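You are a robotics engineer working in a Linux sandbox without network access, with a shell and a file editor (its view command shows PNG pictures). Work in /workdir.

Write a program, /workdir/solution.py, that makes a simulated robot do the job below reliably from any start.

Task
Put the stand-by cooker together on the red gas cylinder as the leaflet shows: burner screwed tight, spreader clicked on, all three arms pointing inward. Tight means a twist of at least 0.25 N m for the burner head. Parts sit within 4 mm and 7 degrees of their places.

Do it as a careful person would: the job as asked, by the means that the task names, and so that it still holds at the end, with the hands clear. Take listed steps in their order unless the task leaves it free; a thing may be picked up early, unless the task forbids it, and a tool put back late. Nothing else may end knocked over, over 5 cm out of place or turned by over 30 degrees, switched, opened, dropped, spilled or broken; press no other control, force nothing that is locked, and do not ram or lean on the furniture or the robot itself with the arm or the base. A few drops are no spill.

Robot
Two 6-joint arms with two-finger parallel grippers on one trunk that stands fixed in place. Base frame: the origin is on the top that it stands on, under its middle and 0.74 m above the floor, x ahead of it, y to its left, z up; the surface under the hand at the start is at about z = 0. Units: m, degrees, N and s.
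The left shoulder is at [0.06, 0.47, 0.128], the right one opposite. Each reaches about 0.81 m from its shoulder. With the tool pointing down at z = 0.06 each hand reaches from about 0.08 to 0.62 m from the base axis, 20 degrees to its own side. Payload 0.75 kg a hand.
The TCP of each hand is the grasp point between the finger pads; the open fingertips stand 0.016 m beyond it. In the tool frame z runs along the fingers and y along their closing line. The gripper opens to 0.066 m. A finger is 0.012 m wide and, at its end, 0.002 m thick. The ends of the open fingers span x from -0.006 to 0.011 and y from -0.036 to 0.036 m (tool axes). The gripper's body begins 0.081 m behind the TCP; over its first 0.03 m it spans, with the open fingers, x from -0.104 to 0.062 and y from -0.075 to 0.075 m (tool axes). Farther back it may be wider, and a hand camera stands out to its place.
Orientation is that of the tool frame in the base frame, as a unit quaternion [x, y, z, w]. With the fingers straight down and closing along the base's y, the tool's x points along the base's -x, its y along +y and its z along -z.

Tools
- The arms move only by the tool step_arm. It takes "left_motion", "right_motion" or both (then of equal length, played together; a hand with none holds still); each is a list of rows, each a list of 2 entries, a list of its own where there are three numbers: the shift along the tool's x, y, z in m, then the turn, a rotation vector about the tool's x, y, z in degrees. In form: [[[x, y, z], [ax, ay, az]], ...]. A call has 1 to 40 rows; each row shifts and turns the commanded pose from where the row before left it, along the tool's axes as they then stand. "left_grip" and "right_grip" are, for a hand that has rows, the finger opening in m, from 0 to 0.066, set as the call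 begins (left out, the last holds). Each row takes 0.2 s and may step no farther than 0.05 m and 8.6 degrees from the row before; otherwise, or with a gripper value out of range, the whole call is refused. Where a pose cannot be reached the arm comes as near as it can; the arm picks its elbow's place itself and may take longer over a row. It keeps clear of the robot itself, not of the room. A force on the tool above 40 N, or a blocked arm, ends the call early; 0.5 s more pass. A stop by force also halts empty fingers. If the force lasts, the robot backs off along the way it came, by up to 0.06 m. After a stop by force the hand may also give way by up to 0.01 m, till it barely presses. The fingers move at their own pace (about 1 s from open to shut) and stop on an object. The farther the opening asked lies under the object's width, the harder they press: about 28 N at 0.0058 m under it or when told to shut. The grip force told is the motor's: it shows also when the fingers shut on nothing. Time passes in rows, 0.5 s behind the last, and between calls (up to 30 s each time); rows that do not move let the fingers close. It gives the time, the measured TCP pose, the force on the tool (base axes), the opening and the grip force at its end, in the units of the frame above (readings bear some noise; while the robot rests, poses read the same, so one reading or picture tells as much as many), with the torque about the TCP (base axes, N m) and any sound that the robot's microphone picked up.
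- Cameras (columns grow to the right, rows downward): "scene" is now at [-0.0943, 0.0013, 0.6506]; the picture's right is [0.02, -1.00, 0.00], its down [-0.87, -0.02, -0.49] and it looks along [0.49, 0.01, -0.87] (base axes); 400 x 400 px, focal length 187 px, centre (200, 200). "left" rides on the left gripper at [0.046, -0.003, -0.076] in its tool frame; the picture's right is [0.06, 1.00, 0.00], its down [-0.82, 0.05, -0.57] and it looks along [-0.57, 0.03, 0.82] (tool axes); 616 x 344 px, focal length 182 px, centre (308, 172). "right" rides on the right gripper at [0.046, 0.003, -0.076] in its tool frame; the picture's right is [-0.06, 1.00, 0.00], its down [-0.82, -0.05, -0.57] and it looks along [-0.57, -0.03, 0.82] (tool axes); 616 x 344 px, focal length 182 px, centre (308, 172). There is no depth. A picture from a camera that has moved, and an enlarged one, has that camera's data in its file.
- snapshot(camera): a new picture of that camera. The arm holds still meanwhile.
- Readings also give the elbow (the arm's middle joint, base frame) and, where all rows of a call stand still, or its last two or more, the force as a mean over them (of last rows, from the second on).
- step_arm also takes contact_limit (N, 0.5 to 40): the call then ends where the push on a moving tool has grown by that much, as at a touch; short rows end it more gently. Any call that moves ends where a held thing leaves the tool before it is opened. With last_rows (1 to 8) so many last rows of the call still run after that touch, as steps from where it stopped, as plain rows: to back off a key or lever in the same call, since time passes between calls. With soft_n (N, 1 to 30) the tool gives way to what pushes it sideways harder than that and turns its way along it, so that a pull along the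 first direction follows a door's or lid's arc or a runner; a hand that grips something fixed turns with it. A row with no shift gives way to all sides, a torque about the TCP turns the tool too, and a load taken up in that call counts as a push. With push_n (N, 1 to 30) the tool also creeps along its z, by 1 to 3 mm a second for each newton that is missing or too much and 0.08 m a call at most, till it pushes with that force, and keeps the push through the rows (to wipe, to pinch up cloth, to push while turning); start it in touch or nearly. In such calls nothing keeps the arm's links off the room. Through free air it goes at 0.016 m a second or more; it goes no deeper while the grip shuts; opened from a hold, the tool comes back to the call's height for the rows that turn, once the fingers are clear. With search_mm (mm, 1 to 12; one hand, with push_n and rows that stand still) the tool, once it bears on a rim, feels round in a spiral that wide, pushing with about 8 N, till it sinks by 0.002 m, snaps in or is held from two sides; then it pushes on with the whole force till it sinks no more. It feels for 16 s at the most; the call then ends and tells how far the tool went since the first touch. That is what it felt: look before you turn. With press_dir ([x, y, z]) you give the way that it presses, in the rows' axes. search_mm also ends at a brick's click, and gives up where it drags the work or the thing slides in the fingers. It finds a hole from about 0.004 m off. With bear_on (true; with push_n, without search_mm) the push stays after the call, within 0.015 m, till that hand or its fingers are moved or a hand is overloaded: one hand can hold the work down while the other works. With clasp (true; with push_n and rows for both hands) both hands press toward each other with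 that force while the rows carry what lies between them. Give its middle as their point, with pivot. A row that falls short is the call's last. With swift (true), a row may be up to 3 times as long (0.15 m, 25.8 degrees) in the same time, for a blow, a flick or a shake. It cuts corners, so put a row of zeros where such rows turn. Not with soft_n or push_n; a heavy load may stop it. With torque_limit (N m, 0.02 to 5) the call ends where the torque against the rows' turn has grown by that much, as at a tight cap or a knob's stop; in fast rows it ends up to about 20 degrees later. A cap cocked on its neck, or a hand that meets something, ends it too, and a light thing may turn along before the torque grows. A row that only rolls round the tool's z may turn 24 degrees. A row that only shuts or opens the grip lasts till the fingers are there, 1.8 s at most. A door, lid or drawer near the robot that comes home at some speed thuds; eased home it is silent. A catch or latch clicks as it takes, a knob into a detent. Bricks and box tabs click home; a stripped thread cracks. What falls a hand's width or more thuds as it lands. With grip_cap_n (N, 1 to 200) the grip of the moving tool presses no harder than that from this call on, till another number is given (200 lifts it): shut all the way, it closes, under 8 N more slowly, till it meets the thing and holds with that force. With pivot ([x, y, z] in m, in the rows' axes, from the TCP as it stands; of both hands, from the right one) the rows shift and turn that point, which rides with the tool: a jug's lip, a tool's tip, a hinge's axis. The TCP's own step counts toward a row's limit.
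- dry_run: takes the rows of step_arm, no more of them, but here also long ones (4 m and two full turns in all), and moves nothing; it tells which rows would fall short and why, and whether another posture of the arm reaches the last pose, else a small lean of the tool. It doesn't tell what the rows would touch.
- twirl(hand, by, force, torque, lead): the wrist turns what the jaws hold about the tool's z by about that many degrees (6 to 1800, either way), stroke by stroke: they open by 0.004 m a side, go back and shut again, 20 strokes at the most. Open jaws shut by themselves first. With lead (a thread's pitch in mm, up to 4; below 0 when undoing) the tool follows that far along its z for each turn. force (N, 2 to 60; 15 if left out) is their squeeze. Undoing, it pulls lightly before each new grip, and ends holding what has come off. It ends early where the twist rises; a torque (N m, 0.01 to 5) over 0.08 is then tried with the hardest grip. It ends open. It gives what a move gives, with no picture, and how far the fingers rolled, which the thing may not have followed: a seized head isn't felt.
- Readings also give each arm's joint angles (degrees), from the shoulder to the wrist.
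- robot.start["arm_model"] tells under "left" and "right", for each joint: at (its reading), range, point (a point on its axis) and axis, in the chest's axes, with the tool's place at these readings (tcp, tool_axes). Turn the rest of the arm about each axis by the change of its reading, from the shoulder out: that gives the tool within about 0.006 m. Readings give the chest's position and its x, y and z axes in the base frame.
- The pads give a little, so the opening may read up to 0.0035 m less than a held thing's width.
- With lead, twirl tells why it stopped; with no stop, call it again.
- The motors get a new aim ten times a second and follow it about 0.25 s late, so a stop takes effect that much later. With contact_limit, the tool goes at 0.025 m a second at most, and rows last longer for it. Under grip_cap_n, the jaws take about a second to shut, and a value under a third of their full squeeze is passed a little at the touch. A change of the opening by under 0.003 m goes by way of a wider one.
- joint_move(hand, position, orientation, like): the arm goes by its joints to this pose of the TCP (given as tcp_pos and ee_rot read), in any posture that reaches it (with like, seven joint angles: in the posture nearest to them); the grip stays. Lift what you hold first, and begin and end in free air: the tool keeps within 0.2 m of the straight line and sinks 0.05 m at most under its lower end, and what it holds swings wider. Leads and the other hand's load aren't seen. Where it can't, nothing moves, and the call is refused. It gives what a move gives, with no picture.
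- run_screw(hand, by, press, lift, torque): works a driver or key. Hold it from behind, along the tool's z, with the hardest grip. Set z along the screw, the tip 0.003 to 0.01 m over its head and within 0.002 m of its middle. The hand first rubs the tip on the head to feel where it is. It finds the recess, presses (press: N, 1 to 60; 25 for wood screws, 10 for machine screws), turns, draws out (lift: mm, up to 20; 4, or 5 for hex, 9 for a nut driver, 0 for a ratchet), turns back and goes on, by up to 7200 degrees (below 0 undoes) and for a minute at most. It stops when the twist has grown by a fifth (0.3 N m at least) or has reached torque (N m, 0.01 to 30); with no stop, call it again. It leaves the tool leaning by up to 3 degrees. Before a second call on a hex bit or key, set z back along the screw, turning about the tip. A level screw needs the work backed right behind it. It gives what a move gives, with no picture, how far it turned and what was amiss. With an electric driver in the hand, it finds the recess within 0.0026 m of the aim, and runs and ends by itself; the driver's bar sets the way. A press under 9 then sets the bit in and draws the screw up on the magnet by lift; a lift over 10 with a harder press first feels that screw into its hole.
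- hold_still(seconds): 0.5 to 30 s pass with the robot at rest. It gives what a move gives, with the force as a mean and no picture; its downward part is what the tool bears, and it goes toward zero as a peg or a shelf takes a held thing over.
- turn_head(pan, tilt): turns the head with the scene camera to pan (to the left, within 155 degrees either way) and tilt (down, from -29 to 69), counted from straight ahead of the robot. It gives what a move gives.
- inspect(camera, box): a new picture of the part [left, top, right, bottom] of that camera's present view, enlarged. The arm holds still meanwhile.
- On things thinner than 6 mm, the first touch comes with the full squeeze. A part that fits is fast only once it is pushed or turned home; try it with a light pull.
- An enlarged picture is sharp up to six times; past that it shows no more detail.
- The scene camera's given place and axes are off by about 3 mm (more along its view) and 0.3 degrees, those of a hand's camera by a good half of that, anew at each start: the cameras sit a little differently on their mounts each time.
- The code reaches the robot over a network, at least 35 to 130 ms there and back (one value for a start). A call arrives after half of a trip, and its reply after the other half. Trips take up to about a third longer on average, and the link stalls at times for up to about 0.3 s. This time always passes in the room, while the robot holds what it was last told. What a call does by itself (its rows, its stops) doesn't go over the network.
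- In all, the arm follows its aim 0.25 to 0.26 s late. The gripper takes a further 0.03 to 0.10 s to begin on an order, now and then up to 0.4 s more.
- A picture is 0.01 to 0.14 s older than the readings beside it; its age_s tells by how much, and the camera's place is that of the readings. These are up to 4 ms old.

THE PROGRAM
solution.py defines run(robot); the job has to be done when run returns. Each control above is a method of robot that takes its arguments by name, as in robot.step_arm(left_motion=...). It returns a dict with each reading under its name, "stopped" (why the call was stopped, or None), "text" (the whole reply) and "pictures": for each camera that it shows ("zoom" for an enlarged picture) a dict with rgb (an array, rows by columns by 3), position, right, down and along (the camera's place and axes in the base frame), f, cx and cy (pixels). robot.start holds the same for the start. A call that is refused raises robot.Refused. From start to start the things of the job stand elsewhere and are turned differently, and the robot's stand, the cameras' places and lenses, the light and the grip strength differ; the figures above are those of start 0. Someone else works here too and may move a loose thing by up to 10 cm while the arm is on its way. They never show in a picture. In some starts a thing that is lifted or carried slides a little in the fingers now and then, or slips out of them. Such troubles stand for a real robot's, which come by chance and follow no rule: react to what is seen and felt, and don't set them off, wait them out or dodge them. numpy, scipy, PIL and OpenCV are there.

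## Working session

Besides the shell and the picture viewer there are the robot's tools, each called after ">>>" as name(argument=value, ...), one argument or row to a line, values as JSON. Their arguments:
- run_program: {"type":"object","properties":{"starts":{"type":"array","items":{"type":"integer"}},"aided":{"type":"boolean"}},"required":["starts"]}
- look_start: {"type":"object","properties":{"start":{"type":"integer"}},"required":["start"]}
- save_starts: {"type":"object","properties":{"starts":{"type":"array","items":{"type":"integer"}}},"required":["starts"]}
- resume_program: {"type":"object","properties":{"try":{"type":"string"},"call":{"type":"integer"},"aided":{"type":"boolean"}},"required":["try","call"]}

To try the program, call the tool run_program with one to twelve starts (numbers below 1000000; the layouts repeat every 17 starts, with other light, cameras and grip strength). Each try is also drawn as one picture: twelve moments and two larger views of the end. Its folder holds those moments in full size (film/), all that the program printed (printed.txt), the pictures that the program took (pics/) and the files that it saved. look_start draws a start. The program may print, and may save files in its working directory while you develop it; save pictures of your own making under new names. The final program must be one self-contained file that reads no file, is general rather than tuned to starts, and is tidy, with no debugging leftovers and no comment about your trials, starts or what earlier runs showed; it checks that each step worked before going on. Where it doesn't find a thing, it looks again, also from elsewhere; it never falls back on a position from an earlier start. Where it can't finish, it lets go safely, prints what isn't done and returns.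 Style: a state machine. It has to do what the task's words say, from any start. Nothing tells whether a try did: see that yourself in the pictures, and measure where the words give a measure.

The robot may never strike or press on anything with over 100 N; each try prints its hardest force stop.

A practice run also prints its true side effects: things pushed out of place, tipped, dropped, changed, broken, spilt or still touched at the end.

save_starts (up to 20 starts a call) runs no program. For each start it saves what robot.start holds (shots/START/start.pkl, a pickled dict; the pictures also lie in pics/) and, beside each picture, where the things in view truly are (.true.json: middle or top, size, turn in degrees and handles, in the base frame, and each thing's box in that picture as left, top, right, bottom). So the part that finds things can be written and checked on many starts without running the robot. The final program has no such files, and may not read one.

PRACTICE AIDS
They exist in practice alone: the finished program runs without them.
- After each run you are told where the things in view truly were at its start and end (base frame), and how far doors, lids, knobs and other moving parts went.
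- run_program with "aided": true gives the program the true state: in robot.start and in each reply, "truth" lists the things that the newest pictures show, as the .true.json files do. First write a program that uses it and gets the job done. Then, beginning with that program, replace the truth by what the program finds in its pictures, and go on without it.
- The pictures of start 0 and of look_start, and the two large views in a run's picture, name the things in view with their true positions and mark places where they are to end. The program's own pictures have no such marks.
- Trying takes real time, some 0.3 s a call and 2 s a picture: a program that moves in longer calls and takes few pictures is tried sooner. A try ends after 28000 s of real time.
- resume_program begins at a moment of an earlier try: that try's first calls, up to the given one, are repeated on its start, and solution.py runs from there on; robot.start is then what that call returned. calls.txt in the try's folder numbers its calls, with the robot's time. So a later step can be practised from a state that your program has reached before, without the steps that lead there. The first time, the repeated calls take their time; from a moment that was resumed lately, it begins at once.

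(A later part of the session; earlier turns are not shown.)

>>> run_program(
  starts=[348,349],
  aided=false,
)

```text
start 348: the program ran to its end; ended at 873 s after 475 calls; force stops 0; side effects: none; picture: runs/043_start348/film.png
truly, at the start (base frame, m): small gas cylinder middle [0.299, -0.016, 0.089], turned -81.0 degrees; wind shield middle [0.199, 0.175, 0.017], turned -67.0 degrees; pot support arm middle [0.291, -0.186, 0.073], turned -106.0 degrees; pot support arm middle [0.343, -0.201, 0.073], turned -106.0 degrees; pot support arm middle [0.396, -0.217, 0.073], turned -106.0 degrees; burner head middle [0.48, 0.029, 0.032], turned 50.0 degrees; flame spreader middle [0.435, 0.16, 0.014], turned -23.0 degrees; arm holder middle [0.342, -0.205, 0.026], turned -106.0 degrees; fresh quail egg middle [0.3, -0.355, 0.023], turned 139.0 degrees; burner board middle [0.441, 0.155, 0.011], turned -87.0 degrees; fresh quail egg middle [0.25, -0.355, 0.023], turned 127.0 degrees; fresh quail egg middle [0.3, -0.405, 0.023], turned -177.0 degrees; fresh quail egg middle [0.25, -0.405, 0.023], turned 49.0 degrees; pulp egg holder middle [0.275, -0.405, 0.007], turned -90.0 degrees; fresh quail egg middle [0.3, -0.455, 0.023], turned -147.0 degrees; fresh quail egg middle [0.25, -0.455, 0.023], turned 5.0 degrees
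truly, at the end (base frame, m): small gas cylinder middle [0.299, -0.018, 0.089], turned -82.0 degrees; wind shield middle [0.299, -0.018, 0.175], turned -42.0 degrees; pot support arm middle [0.353, -0.01, 0.185], turned 8.0 degrees; pot support arm middle [0.279, -0.068, 0.185], turned -112.0 degrees; pot support arm middle [0.265, 0.025, 0.185], turned 128.0 degrees; burner head middle [0.299, -0.018, 0.192], turned 17.0 degrees; flame spreader middle [0.299, -0.018, 0.223], turned 44.0 degrees; fresh quail egg middle [0.25, -0.455, 0.023], turned 5.0 degrees; fresh quail egg middle [0.25, -0.405, 0.023], turned 49.0 degrees; fresh quail egg middle [0.3, -0.455, 0.023], turned -147.0 degrees; fresh quail egg middle [0.3, -0.405, 0.023], turned -177.0 degrees; fresh quail egg middle [0.25, -0.355, 0.023], turned 127.0 degrees; fresh quail egg middle [0.3, -0.355, 0.023], turned 139.0 degrees; pulp egg holder middle [0.275, -0.405, 0.007], turned -90.0 degrees; egg rack base middle [0.34, -0.61, 0.016], turned -90.0 degrees; washing tray middle [0.423, 0.455, 0.02], turned -90.0 degrees
pick: the wind shield is not where it was
The cooker is put together.

start 349: the program ran to its end; ended at 944 s after 514 calls; force stops 0; side effects: none; picture: runs/043_start349/film.png
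truly, at the start (base frame, m): small gas cylinder middle [0.304, 0.026, 0.089], turned -98.0 degrees; wind shield middle [0.186, 0.259, 0.017], turned 3.0 degrees; pot support arm middle [0.343, -0.167, 0.073], turned -99.0 degrees; pot support arm middle [0.398, -0.175, 0.073], turned -99.0 degrees; pot support arm middle [0.452, -0.183, 0.073], turned -99.0 degrees; burner head middle [0.542, 0.217, 0.032], turned -15.0 degrees; flame spreader middle [0.355, 0.2, 0.014], turned 137.0 degrees; arm holder middle [0.397, -0.179, 0.026], turned -99.0 degrees; fresh quail egg middle [0.25, -0.305, 0.023], turned 127.0 degrees; fresh quail egg middle [0.3, -0.305, 0.023], turned 139.0 degrees; burner board middle [0.404, 0.225, 0.011], turned -97.0 degrees; fresh quail egg middle [0.25, -0.355, 0.023], turned 49.0 degrees; fresh quail egg middle [0.3, -0.355, 0.023], turned -177.0 degrees; pulp egg holder middle [0.275, -0.355, 0.007], turned -90.0 degrees; fresh quail egg middle [0.25, -0.405, 0.023], turned 5.0 degrees; fresh quail egg middle [0.3, -0.405, 0.023], turned -147.0 degrees
truly, at the end (base frame, m): small gas cylinder middle [0.303, 0.027, 0.089], turned -98.0 degrees; wind shield middle [0.304, 0.027, 0.175], turned -113.0 degrees; pot support arm middle [0.283, 0.077, 0.185], turned 112.0 degrees; pot support arm middle [0.357, 0.019, 0.185], turned -8.0 degrees; pot support arm middle [0.27, -0.016, 0.185], turned -128.0 degrees; burner head middle [0.303, 0.027, 0.192], turned -107.0 degrees; flame spreader middle [0.303, 0.027, 0.223], turned -132.0 degrees; fresh quail egg middle [0.25, -0.405, 0.023], turned 5.0 degrees; fresh quail egg middle [0.3, -0.405, 0.023], turned -147.0 degrees; fresh quail egg middle [0.25, -0.355, 0.023], turned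 49.0 degrees; fresh quail egg middle [0.3, -0.355, 0.023], turned -177.0 degrees; fresh quail egg middle [0.25, -0.305, 0.023], turned 127.0 degrees; pulp egg holder middle [0.275, -0.355, 0.007], turned -90.0 degrees; fresh quail egg middle [0.3, -0.305, 0.023], turned 139.0 degrees; egg rack base middle [0.34, -0.56, 0.016], turned -90.0 degrees; napkin middle [0.421, 0.406, 0.017], its own corners [[0.494, 0.496, 0.005], [0.332, 0.503, 0.005], [0.328, 0.308, 0.005], [0.52, 0.309, 0.031]], 43% lying open
lift: the holder came up with the arm
The cooker is put together.
```

```bash
cd /workdir/dev; grep -vE '^ +J |^ +#' ../runs/042_start404/log.txt | awk '/^!! DROP pot/{p=1} p' | grep -E '^==|^!!|spot pot|sight|sweep 90|recall|TRUTH.*support' | cut -c1-200 | head -52; echo; grep -vE '^ +J |^ +#|sweep' ../runs/042_start404/log.txt | grep -B7 -m1 '^!! carry Lost' | cut -c1-200
```

```text
!! DROP pot support arm [308.6  12.8 155.7  -2.5   3.1  67.3]
!! carry Setback('the right hand was stopped: the held thing left the tool (practice)')
== recover #336 t=777 real=1806
== survey #338 t=781 real=1809
  recall pot support arm False
     sweep 90x26474 10.0s [(0.29, [663.0, 490.0, 4.0]), (0.29, [643.0, 483.0, 4.0]), (0.24, [557.0, 513.0, 4.0])]
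     sweep 90x441 11.7s [(0.28, [660.0, 489.0, 4.0]), (0.27, [690.0, 509.0, 4.0]), (0.27, [667.0, 509.0, 4.0])]
     sweep 90x441 5.1s [(0.31, [651.0, 509.0, 4.0]), (0.28, [664.0, 491.0, 4.0]), (0.28, [667.0, 509.0, 4.0])]
     sweep 90x26474 17.1s [(0.5, [227.0, -300.0, 4.0]), (0.49, [576.0, 30.0, 4.0]), (0.44, [580.0, 13.0, 4.0])]
     sweep 90x441 3.8s [(0.33, [227.0, -300.0, 4.0]), (0.29, [227.0, -297.0, 4.0]), (0.26, [228.0, -184.0, 4.0])]
     sweep 90x441 5.6s [(0.52, [571.0, -370.0, 4.0]), (0.48, [571.0, -367.0, 4.0]), (0.47, [571.0, -390.0, 4.0])]
     sweep 90x441 3.4s [(0.21, [567.0, 9.0, 4.0]), (0.2, [566.0, -7.0, 4.0]), (0.2, [567.0, 1.0, 4.0])]
  spot pot support arm False [302.8  46.3 153.1  -1.1   0.3  58.5]
== calibrate #357 t=787 real=1943
  TRUTH {'name': 'pot support arm', 'centre': [0.207, 0.004, 0.004], 'yaw': -39.0, 'tilt': 90}
  TRUTH {'name': 'pot support arm', 'centre': [0.361, -0.088, 0.073], 'yaw': -81.0, 'tilt': 1}
  TRUTH {'name': 'pot support arm', 'centre': [0.415, -0.08, 0.073], 'yaw': -81.0, 'tilt': 1}
== choose #357 t=787 real=1943
== search #357 t=787 real=1943
     sweep 90x26474 18.4s [(0.4, [577.0, 139.0, 4.0]), (0.37, [576.0, 129.0, 4.0]), (0.35, [576.0, 39.0, 4.0])]
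     sweep 90x441 3.1s [(0.28, [573.0, 51.0, 4.0]), (0.08, [575.0, 37.0, 4.0]), (0.08, [574.0, 44.0, 4.0])]
     sweep 90x26474 22.1s [(0.6, [407.0, -287.0, 4.0]), (0.59, [407.0, -281.0, 4.0]), (0.53, [413.0, -170.0, 4.0])]
     sweep 90x441 6.6s [(0.53, [403.0, -281.0, 4.0]), (0.53, [403.0, -283.0, 4.0]), (0.52, [412.0, -170.0, 4.0])]
     sweep 90x441 4.1s [(0.62, [403.0, -283.0, 4.0]), (0.58, [411.0, -178.0, 4.0]), (0.54, [405.0, -263.0, 4.0])]
  spot pot support arm False [302.8  46.3 153.1  -1.1   0.3  58.5]
     sweep 90x26474 13.9s [(0.3, [580.0, 230.0, 4.0]), (0.28, [623.0, 436.0, 4.0]), (0.2, [581.0, 243.0, 4.0])]
     sweep 90x26474 26.8s [(0.34, [506.0, -205.0, 4.0]), (0.26, [520.0, -201.0, 4.0]), (0.18, [738.0, 454.0, 4.0])]
     sweep 90x441 6.2s [(0.12, [529.0, -177.0, 4.0]), (0.11, [509.0, -87.0, 4.0]), (0.1, [528.0, -180.0, 4.0])]
  spot pot support arm False [302.8  46.3 153.1  -1.1   0.3  58.5]
     sweep 90x26474 15.4s [(0.49, [572.0, -366.0, 4.0]), (0.46, [571.0, -130.0, 4.0]), (0.44, [666.0, -310.0, 4.0])]
     sweep 90x441 5.1s [(0.41, [567.0, -369.0, 4.0]), (0.36, [567.0, -367.0, 4.0]), (0.32, [567.0, -385.0, 4.0])]
     sweep 90x441 6.7s [(0.5, [570.0, -50.0, 4.0]), (0.45, [570.0, -43.0, 4.0]), (0.31, [560.0, -46.0, 4.0])]
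     sweep 90x26474 22.5s [(0.47, [571.0, -130.0, 4.0]), (0.4, [567.0, -362.0, 4.0]), (0.32, [567.0, -422.0, 4.0])]
     sweep 90x441 6.9s [(0.41, [567.0, -374.0, 4.0]), (0.38, [567.0, -370.0, 4.0]), (0.37, [567.0, -376.0, 4.0])]
     sweep 90x441 9.4s [(0.32, [567.0, -415.0, 4.0]), (0.32, [567.0, -405.0, 4.0]), (0.31, [566.0, -302.0, 4.0])]
  spot pot support arm False [302.8  46.3 153.1  -1.1   0.3  58.5]
     sweep 90x26474 11.3s [(0.61, [560.0, -367.0, 4.0]), (0.38, [561.0, -277.0, 4.0]), (0.34, [561.0, -367.0, 4.0])]
     sweep 90x441 7.9s [(0.5, [560.0, -368.0, 4.0]), (0.48, [560.0, -378.0, 4.0]), (0.37, [560.0, -380.0, 4.0])]
     sweep 90x441 7.8s [(0.32, [558.0, -378.0, 4.0]), (0.3, [558.0, -295.0, 4.0]), (0.29, [558.0, -276.0, 4.0])]
     sweep 90x26474 22.3s [(0.58, [559.0, -367.0, 4.0]), (0.4, [669.0, -303.0, 4.0]), (0.35, [630.0, -301.0, 4.0])]
     sweep 90x441 2.2s [(0.52, [560.0, -368.0, 4.0]), (0.47, [560.0, -378.0, 4.0]), (0.44, [560.0, -365.0, 4.0])]
     sweep 90x441 4.3s [(0.23, [558.0, -261.0, 4.0]), (0.23, [558.0, -368.0, 4.0]), (0.21, [562.0, -253.0, 4.0])]
     sweep 90x441 5.5s [(0.26, [558.0, -253.0, 4.0]), (0.23, [558.0, -368.0, 4.0]), (0.23, [558.0, -261.0, 4.0])]
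  spot pot support arm False [302.8  46.3 153.1  -1.1   0.3  58.5]
     sweep 90x26474 15.7s [(0.45, [249.0, 508.0, 4.0]), (0.4, [209.0, 508.0, 4.0]), (0.36, [172.0, 508.0, 4.0])]
     sweep 90x441 4.7s [(0.34, [308.0, 503.0, 4.0]), (0.32, [280.0, 394.0, 4.0]), (0.3, [284.0, 410.0, 4.0])]
     sweep 90x441 6.8s [(0.32, [250.0, 507.0, 4.0]), (0.29, [209.0, 508.0, 4.0]), (0.28, [250.0, 507.0, 4.0])]
     sweep 90x26474 37.1s [(0.16, [704.0, 558.0, 4.0]), (0.11, [672.0, 542.0, 4.0]), (0.06, [561.0, 487.0, 4.0])]
     sweep 90x441 7.4s [(0.31, [172.0, 507.0, 4.0]), (0.29, [162.0, 517.0, 4.0]), (0.28, [177.0, 507.0, 4.0])]
  spot pot support arm False [302.8  46.3 153.1  -1.1   0.3  58.5]
     sweep 90x26474 21.4s [(0.5, [294.0, -219.0, 4.0]), (0.46, [289.0, -231.0, 4.0]), (0.43, [213.0, -146.0, 4.0])]
     sweep 90x441 5.8s [(0.8, [250.0, -270.0, 4.0]), (0.68, [246.0, -282.0, 4.0]), (0.68, [248.0, -276.0, 4.0])]

  TRUTH {'name': 'pot support arm', 'centre': [0.205, -0.436, 0.321], 'yaw': -90.0, 'tilt': 59}
  TRUTH {'name': 'pot support arm', 'centre': [0.313, 0.063, 0.185], 'yaw': -121.0, 'tilt': 2}
  TRUTH {'name': 'burner head', 'centre': [0.341, 0.11, 0.192], 'yaw': -129.0, 'tilt': 0}
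  TRUTH {'name': 'flame spreader', 'centre': [0.341, 0.11, 0.223], 'yaw': -178.0, 'tilt': 0}
== choose #736 t=1625 real=4431
== carry #736 t=1625 real=4431
  sight cylinder [341.1 106.6   0.   -1.    1.1  -1.6] moved [0. 0. 0.] v160
!! carry Lost('the cylinder is not where it was')
```

```bash
cd /workdir/dev; for s in 401 402 406; do echo == $s; grep -E 'spot ' ../runs/042_start$s/log.txt | tail -7 | cut -c1-110; done; ls ../runs/042_start404/pics | wc -l; ls ../runs/042_start404/pics | tail -4; cat snap.py | head -30
```

```text
== 401
  spot flame spreader False [0. 0. 0. 0. 0. 0.]
  spot leaflet True [560.7 196.    0.    1.   -0.4   4.3]
  spot cylinder True [317.  172.7  -5.6  -0.2  -0.1  -8.2]
  spot tray True [419.8 654.2   0.    0.1   0.    0.3]
  spot arm holder True [344.7 -37.8   0.   -0.8  -0.4  99.3]
  spot burner head True [ 442.7  100.5    9.7   79.7   26.5 -123.8]
  spot flame spreader False [0. 0. 0. 0. 0. 0.]
== 402
  spot flame spreader False [0. 0. 0. 0. 0. 0.]
  spot leaflet True [556.1  28.5   0.   -0.8   0.1  -4.4]
  spot cylinder True [300.8 107.7  -5.4   0.2  -0.2   0.5]
  spot tray True [422.2 558.5  -0.    0.2   0.3   0.2]
  spot arm holder True [ 310.3 -142.5    0.    -1.    -0.1   88.2]
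  spot burner head True [284.2 -57.5  25.  -37.   86.1  35.9]
  spot flame spreader False [0. 0. 0. 0. 0. 0.]
== 406
  spot arm holder True [ 176.2 -141.3    0.     0.2   -0.9   92. ]
  spot pot support arm True [ 95.6 -38.3   4.  -61.4  78.1 -83.2]
  spot leaflet True [467.1  89.8  -0.    0.2  -0.3   0.6]
  spot cylinder True [225.1  68.2  -3.3  -0.5   1.1  -1.6]
  spot tray True [321.4 562.2  -0.    0.8  -0.7   0.5]
  spot arm holder True [ 176.2 -141.3    0.     0.2   -0.8   92. ]
  spot pot support arm True [ 95.6 -38.3   4.  -61.5  78.1 -83.3]
936
907_zoom.json
907_zoom.png
909_zoom.json
909_zoom.png
from all import *
import glob as _gl
def loadsnap(run,k):
    d=pickle.load(open(_gl.glob(f'/workdir/runs/{run}*/v{k:03d}.pkl')[0],'rb'))
    hb=Body(make_fingers(d['width']),d['carrier']); sc=Scene()
    v=View(dict(rgb=cv2.imdecode(d['rgb'],1),f=d['f'],cx=d['c'][0],cy=d['c'][1]),hb,d['mount'])
    for t,(W,loc,par) in zip(sc.things,d['things']):
        t.place(W,hb if par=='hand' else None if par is None else sc.things[par]); t.known=loc and par is None
    return sc,v,d
def crop(v,point,half,out=400,bodies=(),others=()):
    c=v.project(np.array([point]))[0]; r=half*v.f/apply(inv(v.camera),point)[2]; k=out/(2*r)
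    M=np.array([[k,0,out/2-k*(c[0]-.5)-.5],[0,k,out/2-k*(c[1]-.5)-.5]]); im=cv2.warpAffine(v.rgb,M,(out,out),flags=cv2.INTER_CUBIC)
    im=np.clip((im/255.)**.75*255,0,255).astype(np.uint8)
    for i,b in enumerate(bodies):
        for p in v.marks(b.world,v.outline(b,[*bodies,*others,v.carrier]))[0]:
            q=(p-c)*k+out/2-.5
            if np.abs(q).max()<1e4: cv2.circle(im,(int(q[0]*16),int(q[1]*16)),18,[(0,255,0),(0,255,255),(255,0,255),(255,255,0)][i%4],-1,cv2.LINE_AA,4)
    return im
def v6(T): return np.r_[T[:3,3]/MM,rotvec(T)/DEG].round(1)
```

```bash
cd /workdir; ls; ls dev; wc -l dev/p*.py solution.py; cmp solution.py dev/old/clean_after041.py && echo same
```

```text
dev
pics
runs
shots
solution.py
start0
all.py
base.py
build.sh
e1.py
e2.py
e3.py
e4.py
e5.py
ed.py
h0.py
lg.sh
mates.py
mont.py
old
p10_geom.py
p20_shape.py
p30_parts.py
p40_fit.py
p50_kin.py
p60_hand.py
p70_plan.py
p80_scene.py
p90_moves.py
p95_job.py
plot.py
pm.py
snap.py
t1.py
t2.py
t_abs.py
t_abs2.py
t_bias.py
t_det.py
t_det2.py
t_det3.py
t_det4.py
t_drop.py
t_h1.py
t_h2.py
t_h3.py
t_hole.py
t_lag.py
t_lag2.py
t_lag3.py
t_lag4.py
t_lag5.py
t_leaf.py
t_leaf2.py
t_leaf3.py
t_leaf4.py
t_lie.py
t_mate.py
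t_peck.py
t_plan.py
t_rand.py
t_reach.py
t_s2.py
t_s3.py
t_s4.py
t_s5.py
t_slide.py
t_so.py
t_so2.py
t_stat.py
t_tight.py
t_tray.py
t_tray2.py
t_tune.py
t_tune2.py
t_tune3.py
t_v.py
t_w2.py
t_w3.py
t_w4.py
t_wide.py
tp.sh
util.py
vs.py
x0.py
x1.py
x2.py
x3.py
x4.py
x5.py
x6.py
xdrop.py
xlog.py
xres.py
    97 dev/p10_geom.py
   175 dev/p20_shape.py
    92 dev/p30_parts.py
   330 dev/p40_fit.py
    64 dev/p50_kin.py
   269 dev/p60_hand.py
    89 dev/p70_plan.py
   452 dev/p80_scene.py
   183 dev/p90_moves.py
   510 dev/p95_job.py
     9 dev/plot.py
    13 dev/pm.py
  2261 solution.py
  4544 total
same
```

```bash
cd /workdir; cat dev/p95_job.py
```

```text
# ---------------------------------------------------------------------------- the job

class Job:
    """The state machine.  Each state is a method that gives the next state; a setback leads to recover."""

    HEAD_ANGLES = [(8, 55), (25, 50), (-10, 62)]
    DITHER = np.array([(0, 0), (0, 0), (1, 0), (-1, 0), (0, 1), (0, -1),
                       (1.5, 1.5), (-1.5, -1.5), (1.5, -1.5), (-1.5, 1.5)]) * MM  # where a foot is tried, in turn
    CRUISE = 0.25  # the height at which a hand crosses the table
    ENTERED = 2.2 * MM  # how far under the rim a foot has to be seen to count as in
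    RESISTS, TIGHT = 0.28, 0.55  # the twists (N m) read when the burner head begins to resist, and when it is tight
    PATIENCE = 10  # how many setbacks a step may have
    MISFITS = (ArithmeticError, LookupError, ValueError, cv2.error)  # what a fit to a useless picture may raise

    def __init__(self, robot):
        self.robot, self.scene, self.camera = robot, Scene(), HeadCamera(robot)
        self.hands = [Hand(robot, name) for name in ('right', 'left')]
        self.planner = Planner(self.scene, self.hands)
        self.hand, self.move, self.origin, self.trouble = self.hands[0], None, None, None
        self.closeup, self.calibrated, self.setbacks, self.approved = None, [], Counter(), False

    def run(self):
        state = self.survey
        while state:
            try:
                state = state()
            except (Setback, self.robot.Refused, *self.MISFITS) as trouble:
                print(f'{state.__name__}: {trouble}')
                state = self.remedy(trouble)
        print('Not done: ' + ', '.join(self.undone) if self.undone else 'The cooker is put together.')

    def remedy(self, trouble):
        """The state that deals with a setback; a step that has had too many of them is given up."""
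        self.trouble, step = trouble, self.undone[0]
        self.setbacks[step] += 1
        if self.setbacks[step] <= self.PATIENCE:
            return getattr(self, getattr(trouble, 'remedy', 'recover'))
        return self.give_up if self.setbacks[step] <= self.PATIENCE + 3 else None

    @property
    def undone(self):
        scene = self.scene
        steps = [('wind shield on the stud', scene.shield in scene.mounted),
                 ('burner head on the stud', scene.head in scene.mounted),
                 ('burner head screwed tight', scene.tight),
                 ('flame spreader clicked on', scene.spreader in scene.mounted)]
        steps += [(f'arm {k + 1} in its socket', k < sum(arm in scene.mounted for arm in scene.arms)) for k in range(3)]
        steps += [('last look at the cooker', self.approved)]
        return [name for name, done in steps if not done]

    # ---- getting about

    def travel(self, goal, grip=None):
        """Takes the working hand, with what it holds, through free air to a posture; to a low one from above."""
        hand, room = self.hand, self.scene.room()
        carried = [np.pad(apply(part.T, part.shape.skin), ((0, 0), (0, 1)))
                   for part in self.scene.held if part.parent is hand.body]
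        balls = np.vstack([hand_balls(max(hand.value('width'), grip or 0)), *carried])

        def clearance(q):
            return room.clearance(hand.balls_at(q, balls))

        stops, end = [hand.joints, goal], hand.pose_at(goal)
        over = hand.joints_near(shift(z=self.CRUISE - end[2, 3]) @ end)
        descends = end[2, 3] + 0.06 < self.CRUISE < hand.pose[2, 3] + 0.02
        if descends and np.isfinite(strain(over)) and clearance(over[None])[0] > 0.02:
            stops.insert(1, over)
        route = [q for start, stop in zip(stops, stops[1:]) for q in find_route(start, stop, clearance)]
        if hand.adrift:
            hand.resync()
        hand.follow(route, grip=grip)

    def park(self):
        if not self.hand.parked:
            self.travel(Hand.PARK)
            self.hand.parked = True

    def use(self, hand):
        if hand is not self.hand:
            self.park()
            self.hand = hand

    def withdraw(self, part):
        """Lets a part go and draws the hand back along its fingers."""
        self.hand.grip(part.parting)
        self.hand.line(part.backed(self.hand.pose), 0.012)

    # ---- finding things

    def survey(self):
        """Seeks all loose things with the head's camera."""
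        scene = self.scene
        for hand in self.hands:
            self.use(hand)
            self.park()
        for angles in self.HEAD_ANGLES:
            self.camera.face(*angles)
            tiles = [self.camera.view(points) for points in Scene.TILES]
            scene.spot(scene.leaflet, self.camera, [self.camera.whole])
            found = scene.spot(scene.cylinder, self.camera, tiles)
            if found:
                self.camera.correct(scene.cylinder)
            scene.spot(scene.tray, self.camera, [self.camera.whole])
            scene.spot(scene.holder, self.camera, tiles[::-1])
            for part in scene.parts:
                if part.parent is None and not (part.strayed and not part.known and scene.recall(part, self.camera)):
                    scene.spot(part, self.camera, tiles)
            if found and scene.holder.known and scene.leaflet.known:
                break
        if not found:
            raise Lost(scene.cylinder)
        for part in scene.parts:
            if part.parent is scene.cylinder and scene.seated(part, loose=True):
                scene.mount(part)
        return self.calibrate

    def calibrate(self):
        """Learns each hand's errors from four unlike views of the cylinder."""
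        cylinder = self.scene.cylinder
        for hand in self.hands:
            if hand in self.calibrated:
                continue
            self.use(hand)
            options, chosen, looks = self.planner.views(hand, cylinder, apply(cylinder.T, [0, 0, 0.14]), 0.22), [], []
            for _ in range(min(4, len(options))):
                novelty = [min([np.linalg.norm(q - other) for _, other, _ in chosen], default=0) for _, q, _ in options]
                chosen.append(options[np.argmax([new / 30 - cost for new, (cost, _, _) in zip(novelty, options)])])
            for _, q, _ in sorted(chosen, key=lambda option: option[1][5]):
                self.travel(q, 0.066)
                looks.append((hand.view(), hand.joints))
            if len(looks) < 3 or hand.calibrate(looks, Body(self.scene.whole(cylinder), cylinder.T)) > 4:
                raise Setback(f'the {hand.name} hand could not be calibrated')
            self.calibrated.append(hand)
        return self.choose

    def search(self, thing):
        """Seeks a thing with the hands' cameras: first behind the cylinder, then all over the table."""
        behind = self.scene.cylinder.T[:3, 3] * 1.6 + 0.05 * UP
        for point in [behind, *itertools.product((0.45, 0.2), (0.25, 0.0, -0.2), (0.05,))]:
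            options = [(cost + 3 * (1 - way[2]), (hand, q)) for hand in self.hands
                       for cost, q, way in self.planner.views(hand, thing, np.array(point), 0.26)]
            if options:
                hand, q = cheapest(options, '')
                self.use(hand)
                self.travel(q)
                if self.scene.spot(thing, hand, [hand.view(point + around(0.14, 0.14)), hand.view()]):
                    return
        raise Setback(f'the {thing.name} was not found')

    # ---- the steps

    def choose(self):
        """Goes to the leaflet's first step that isn't done."""
        scene = self.scene
        if scene.held:
            return self.carry
        if scene.head in scene.mounted and not scene.tight:
            return self.screw
        loose = [part for part in scene.parts if part not in scene.mounted]
        if not loose:
            return self.finish
        for part in loose if loose[0] in scene.arms else loose[:1]:
            if not part.located:
                self.search(part.chain[-1])
            if part.parent is scene.cylinder and part.crown and (part in scene.arms or not part.pressed):
                self.move = self.planner.pressing(part)
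                return self.press
        self.move = self.planner.arm_move() if loose[0] in scene.arms else self.planner.move(loose[0])
        return self.pick

    def approach(self, part, grasp, focus):
        """Brings the open fingers round a part; focus is the part, or the thing that it sits on."""
        hand, planned = self.hand, part.poised
        self.travel(hand.joints_near(part.backed(planned @ grasp)), part.opening)
        self.scene.sight(hand, focus)
        if gap(planned, part.poised)[1] > 12:
            raise Turned(f'the {part.name} lies otherwise than planned for')
        hand.line(part.backed(part.poised @ grasp), 0.012)
        for back in (0.022, 0.0):
            hand.line(part.poised @ grasp @ shift(z=-back), 0.006)
            self.behold(part, focus)
        for _ in range(2):
            if gap(hand.pose, part.poised @ grasp)[0] > 2 * MM:
                hand.centre(np.zeros(3), (part.poised @ grasp)[:3, 3], 1.0 * MM, tries=3)
                self.behold(part, focus)
        if (inv(hand.pose) @ part.poised @ grasp)[2, 3] > 3.5 * MM:
            raise Setback(f'the fingers are held up beside the {part.name}')

    def behold(self, part, focus):
        """Checks from close by where a part is."""
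        view = self.hand.view(margin(apply(part.world, part.shape.corners), 0.025 if focus is not part else 0.008))
        matches = self.scene.refine([view], {focus: (2, np.minimum(focus.sway, 1.0) + 0.3)}, (2, 1.2, 0.8, 0.5))
        if max(matches.values()) < 0.4:
            raise Lost(focus)
        if matches[part] < 0.25:
            raise Lost(part)

    def close_on(self, part):
        self.hand.grip(0)
        if not self.holds(part):
            raise Setback(f'the fingers did not get hold of the {part.name}')

    def pick(self):
        hand, part, spin, grasp, _ = self.move
        self.use(hand)
        self.approach(part, spin @ grasp, part.chain[-1])
        self.close_on(part)
        self.origin, part.pressed = (part.parent, part.world), False
        off = inv(hand.pose) @ part.world @ spin @ grasp
        part.place(hand.pose @ pose(off[:3, 3] * [1, 0, 1], rotvec(off) * [0, 1, 0]) @ inv(grasp), hand.body)
        if part in self.scene.mounted:
            self.scene.mounted.remove(part)
        return self.lift

    def lift(self):
        """Raises the part in stages; an arm is put back if it slides in the fingers or takes the holder along."""
        (hand, part), (base, origin), start = self.move[:2], self.origin, self.hand.pose
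        up = base.world[:3, 2] if base else UP
        for height in part.lifts:
            hand.line(pose(height * up) @ start, 0.008)
            view = self.gauge()
            risen = (part.world - origin)[:3, 3] @ up
            slid = base and (hand.pose - start)[:3, 3] @ up - risen > 0.01 and risen < 0.042
            if slid or base is self.scene.holder and self.scene.hoisted(view, height):
                hand.line(pose(-max(risen, 0) * up) @ hand.pose, 0.005)
                part.place(origin, base)
                self.withdraw(part)
                raise Setback(f'the {part.name} slid in the fingers' if slid else 'the holder came up with the arm')
        return self.carry

    def holds(self, part):
        return part.widths[0] < self.hand.value('width') < part.widths[1]

    def gauge(self):
        """Checks that the part is in the fingers, and how; gives the view."""
        hand, part = self.move[:2]
        if not self.holds(part):
            raise Setback(f'the {part.name} is no longer held')
        view = hand.view(margin(apply(part.world, part.shape.corners), part.slide))
        if self.scene.gauge(view, part, self.move.grasp) < 0.3:
            raise Setback(f'the {part.name} is not seen in the fingers')
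        return view

    def holding_at(self, height):
        """The tool pose that has the held part over its place, with its foot at a height on the cylinder."""
        return self.scene.cylinder.world @ self.move.place @ shift(z=height) @ inv(self.move.part.T)

    def carry(self):
        self.use(self.move.hand)
        self.move = self.planner.onward(self.move)
        if self.move.place is None:
            return self.lay
        self.travel(self.planner.lookout(self.move))
        self.scene.sight(self.hand, self.scene.cylinder)
        self.travel(self.hand.joints_near(self.holding_at(self.move.part.entry + HOVER)))
        self.gauge()
        return self.mate

    @property
    def foot(self):
        """Where the held part's foot is, counted from its place and from the cylinder's bottom."""
        return (inv(self.scene.cylinder.world @ self.move.place) @ self.move.part.world)[:3, 3]

    def look(self):
        """Measures the held part against the cylinder; gives its foot."""
        hand, part, scene = self.hand, self.move.part, self.scene
        mouth = apply(scene.cylinder.world @ self.move.place, [[0, 0, part.entry]])
        socket = scene.socket_at(self.move.place)
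        overview = hand.view(margin(apply(part.world, part.shape.corners), 0.04))
        self.closeup = hand.view(margin(mouth, 0.03))
        by_socket = part in scene.arms and self.closeup.holds(self.closeup.project(mouth), 40).all()
        if by_socket:
            scene.pinpoint(self.closeup, socket)
        matches = scene.refine([overview, self.closeup], {part: (0.5, 0.5), scene.cylinder: (1.0, 0.2)})
        if matches.pop(part) < 0.3:
            raise Setback(f'the {part.name} has moved in the fingers')
        if max(matches.values()) < 0.25 or by_socket and matches[socket] < 0.5:
            raise Lost(scene.cylinder)
        return self.foot

    def align(self, spot):
        """Brings the held part's foot a little over a spot, onto the line along which it will sink."""
        hand, part = self.move[:2]
        for _ in range(4):
            sinking, height = hand.slopes(part.T[:3, 3])[1], np.clip(self.foot[2] - part.entry, 4 * MM, 6 * MM)
            mouth = apply(self.scene.cylinder.world @ self.move.place, [*spot, part.entry])
            target = mouth + sinking / sinking[2] * height
            miss = target - part.world[:3, 3]
            if np.linalg.norm(miss[:2]) < 0.5 * MM and abs(miss[2]) < 1.5 * MM:
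                return
            hand.centre(part.T[:3, 3], target, 0.3 * MM)
            self.look()

    def peck(self):
        """Dips the held part, anew if it seems to be on its way in; gives how deep its foot has entered."""
        hand, part = self.move[:2]
        for beyond in (4.5 * MM, 6.5 * MM):
            hand.dip(part.T[:3, 3], self.foot[2] - part.entry + beyond)
            depth = part.entry - self.look()[2]
            if not 0.5 * MM < depth < self.ENTERED:
                break
        return depth

    def mate(self):
        """Sets the part on with light pecks, till it is seen to have entered."""
        hand, part = self.move[:2]
        hand.snapped, error = False, np.zeros(2)
        for offset in self.DITHER:
            hand.line(self.holding_at(part.entry + 0.0075), 0.006)
            self.look()
            self.align(offset + error)
            depth = self.peck()
            if depth >= self.ENTERED:
                return self.click if part is self.scene.spreader else self.lower
            # A foot that seems to have stopped above the rim lies farther from the camera than it seems.
            sight = self.foot - (inv(self.scene.cylinder.world @ self.move.place) @ self.closeup.camera)[:3, 3]
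            stopped_above = np.clip(-depth - 0.3 * MM, 0, 2 * MM)
            error = 0.8 * sight[:2] / min(sight[2], -0.7 * np.linalg.norm(sight)) * stopped_above
            hand.line(shift(z=0.0075) @ hand.pose, 0.006)
            self.gauge()
        raise Setback(f'the {part.name} would not go in')

    def lower(self):
        """Lowers the part that has entered, a little at a time."""
        hand, part, stalls = self.hand, self.move.part, 0
        while stalls < 4:
            before = self.foot[2]
            if np.linalg.norm(self.foot[:2]) > 3.5 * MM:
                raise Setback(f'the {part.name} has gone down beside its place')
            if part in self.scene.arms and before < part.entry - 0.014 and not self.scene.sheathed(self.closeup, part):
                raise Lost(self.scene.cylinder)
            if before < part.release + (2 + stalls) * MM:
                return self.release
            hand.glide(hand.straight(self.holding_at(max(before - 0.009, part.release - MM))), 0.003, pause=3)
            stalls += before - self.look()[2] < 2 * MM
        raise Setback(f'the {part.name} sticks on its way down')

    def push(self):
        """Pushes straight down: a spreader ever harder till it is heard to snap, an arm just lightly."""
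        hand, part = self.move[:2]
        for force in (14, 19, 25) if part is self.scene.spreader else (8,):
            if not hand.snapped:
                hand.rest(12, push_n=force, press_dir=(-UP @ hand.pose[:3, :3]).tolist())
        if part is self.scene.spreader:
            self.scene.clicked = hand.snapped

    def click(self):
        self.push()
        return self.release

    def press(self):
        """Pushes a part that sits in its place, but isn't home, down with the shut fingertips."""
        hand, part, _, grasp, _ = self.move
        self.use(hand)
        self.travel(hand.joints_near(part.backed(part.poised @ grasp)), part.parting)
        self.scene.sight(hand, self.scene.cylinder)
        hand.grip(0)
        over = shift(z=0.012) @ part.poised @ grasp
        hand.line(over, 0.008)
        hand.centre(np.zeros(3), over[:3, 3], MM, tries=4)
        hand.snapped, part.pressed = False, True
        self.push()
        hand.line(part.backed(hand.pose), 0.012)
        hand.grip(part.parting)
        return self.check

    def release(self):
        part, place = self.move.part, self.move.place
        height = min((inv(self.scene.cylinder.world) @ part.world)[2, 3], part.release)
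        seat = shift(z=height if part is self.scene.head else part.seat)
        part.place(self.scene.cylinder.world @ place @ seat, self.scene.cylinder)
        self.withdraw(part)
        return self.check

    def inspect(self, part, place, loose):
        """Sees that a part sits in its place."""
        hand, scene = self.hand, self.scene
        scene.sight(hand, scene.cylinder)
        if scene.fathom(hand.view(margin(apply(part.world, part.shape.corners), 0.015)), part, place) < 0.9 * part.sure:
            raise Lost(part)
        if not scene.seated(part, loose):
            raise Setback(f'the {part.name} does not sit right')
        scene.mount(part)

    def check(self):
        self.inspect(self.move.part, self.move.place, loose=True)
        return self.choose

    def lay(self):
        """Lays down a part that can't go to its place as it is held; this counts as a setback."""
        self.put_down()
        raise Laid(f'the {self.move.part.name} has to be taken anew')

    def put_down(self):
        hand, part = self.move[:2]
        self.use(hand)
        tool = self.planner.laying(hand, part)
        self.travel(hand.joints_for(shift(z=0.06) @ tool))
        hand.glide(hand.straight(tool), 0.004, pause=3)
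        self.scene.lose(part)
        hand.grip(part.opening)
        hand.follow(hand.straight(shift(z=0.06) @ tool), 0.01)

    def screw(self):
        """Turns the burner head clockwise, stroke by stroke, till it resists."""
        scene, head = self.scene, self.scene.head
        hand, grasp, first, last = self.planner.stroke()
        self.use(hand)
        head.expect(turn('z', -heading(scene.cylinder.T[:3, 0])) @ shift(z=head.T[2, 3]), head.play)
        self.approach(head, turn('z', first) @ grasp, scene.cylinder)
        total, wanted = 0, self.TIGHT
        while total < 2600:
            self.close_on(head)
            band = apply(inv(hand.pose) @ head.world, head.band * UP)
            twist, turned = self.wind(first - last, wanted)
            dragged = (apply(hand.pose, band) - apply(head.world, head.band * UP)) * [1, 1, 0]
            if np.linalg.norm(dragged) > 5 * MM:  # the cylinder has come along with the hand
                scene.cylinder.place(pose(dragged) @ scene.cylinder.T)
            total += max(turned, 60)
            head.expect(shift(z=max(-head.pitch * turned / 360, head.seat - head.T[2, 3])) @ head.T, head.play)
            if twist > wanted:
                self.withdraw(head)
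                self.inspect(head, np.eye(4), loose=False)
                scene.tight = True
                return self.choose
            # If the twist rises no further, grip after grip, the cylinder is turning along and less has to do.
            wanted = max((wanted if turned < 60 else self.TIGHT) - 0.08 * (twist > self.RESISTS), 0.35)
            hand.grip(head.opening)
            hand.follow(self.arc(turned, 0.0), 0.03)
            self.behold(head, scene.cylinder)
            spin = turn('z', first - heading(head.world[:3, 0]))
            hand.line(head.world @ spin @ grasp, 0.004)
        raise Setback('the burner head does not get tight')

    def arc(self, degrees, lead):
        """Joint waypoints that swing the tool round the cylinder's axis."""
        C, start = self.scene.cylinder.world, self.hand.pose
        swings = np.linspace(0, degrees, int(abs(degrees) / 10) + 2)[1:]
        screws = [shift(z=lead * (Head.pitch * a / 360 - MM)) @ turn('z', a) for a in swings]
        return self.hand.trace([C @ T @ inv(C) @ start for T in screws])

    def wind(self, stroke, wanted):
        """Turns the gripped head by one stroke, or till it resists; gives the twist met and the angle turned."""
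        hand, start = self.hand, heading(self.hand.pose[:3, 1])

        def turned():
            return wrap(start - heading(hand.pose[:3, 1]) - stroke / 2) + stroke / 2

        for _ in range(8):
            stopped = hand.glide(self.arc(turned() - stroke, 1.0), 0.03, pause=2, torque_limit=0.25)
            if stopped and 'torque' not in stopped:
                raise Setback(f'the {hand.name} hand was stopped: {stopped}')
            twist = self.tighten(wanted, stroke - turned() + 6) if stopped else 0.0
            if twist > self.RESISTS or not stopped or turned() > stroke - 15:
                break
        return twist, turned()

    def tighten(self, wanted, most):
        """Turns on in small steps, by so many degrees at most, till the twist is as wanted; gives the highest one."""
        hand, highest, strained = self.hand, 0.0, 0
        axis = hand.reading @ inv(hand.pose) @ self.scene.cylinder.world
        for turned in range(2, int(most), 2):
            stopped = hand.play([axis @ turn('z', -2) @ inv(axis) @ hand.aim] * 4)
            highest = max(highest, hand.twist)
            strained += highest > self.RESISTS
            if stopped or highest > wanted or strained >= 6 or turned >= 10 and not strained:
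                break
        return highest

    # ---- ends and setbacks

    def finish(self):
        """Takes the hands away and sees that all parts are still on the cylinder."""
        scene = self.scene
        self.park()
        self.camera.face(*self.HEAD_ANGLES[0])
        if not scene.spot(scene.cylinder, self.camera, [self.camera.view(points) for points in Scene.TILES]):
            raise Lost(scene.cylinder)
        view = self.camera.view(margin(apply(scene.cylinder.world, scene.whole(scene.cylinder).corners), 0.01))
        matches = scene.refine([view], {scene.cylinder: (2, 1)})
        for part in (scene.shield, scene.spreader, *scene.arms):
            if matches[part] < 0.4:
                raise Lost(part)
        self.approved = True

    def recover(self):
        """Gets the hand clear, with its part if it still has it, and looks at everything anew."""
        hand, scene = self.hand, self.scene
        self.planner.shunned.append(hand.pose)
        if isinstance(self.trouble, Lost):
            scene.lose(self.trouble.thing)
        carried = [part for part in scene.held if part.parent is hand.body]
        if carried and not self.holds(carried[0]):
            scene.lose(carried.pop())
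        if hand.pose[2, 3] < 0.3 and not hand.parked:
            if not carried:
                hand.grip(min(0.066, max(hand.value('width') + 0.012, 0.02)))
            clear = shift(z=0.045) @ hand.pose if carried else hand.pose @ shift(z=-0.06)
            hand.glide(hand.straight(clear), 0.01, pause=3)
        return self.survey

    def give_up(self):
        self.recover()
        if self.scene.held:
            self.put_down()
        self.park()


def run(robot):
    Job(robot).run()
```

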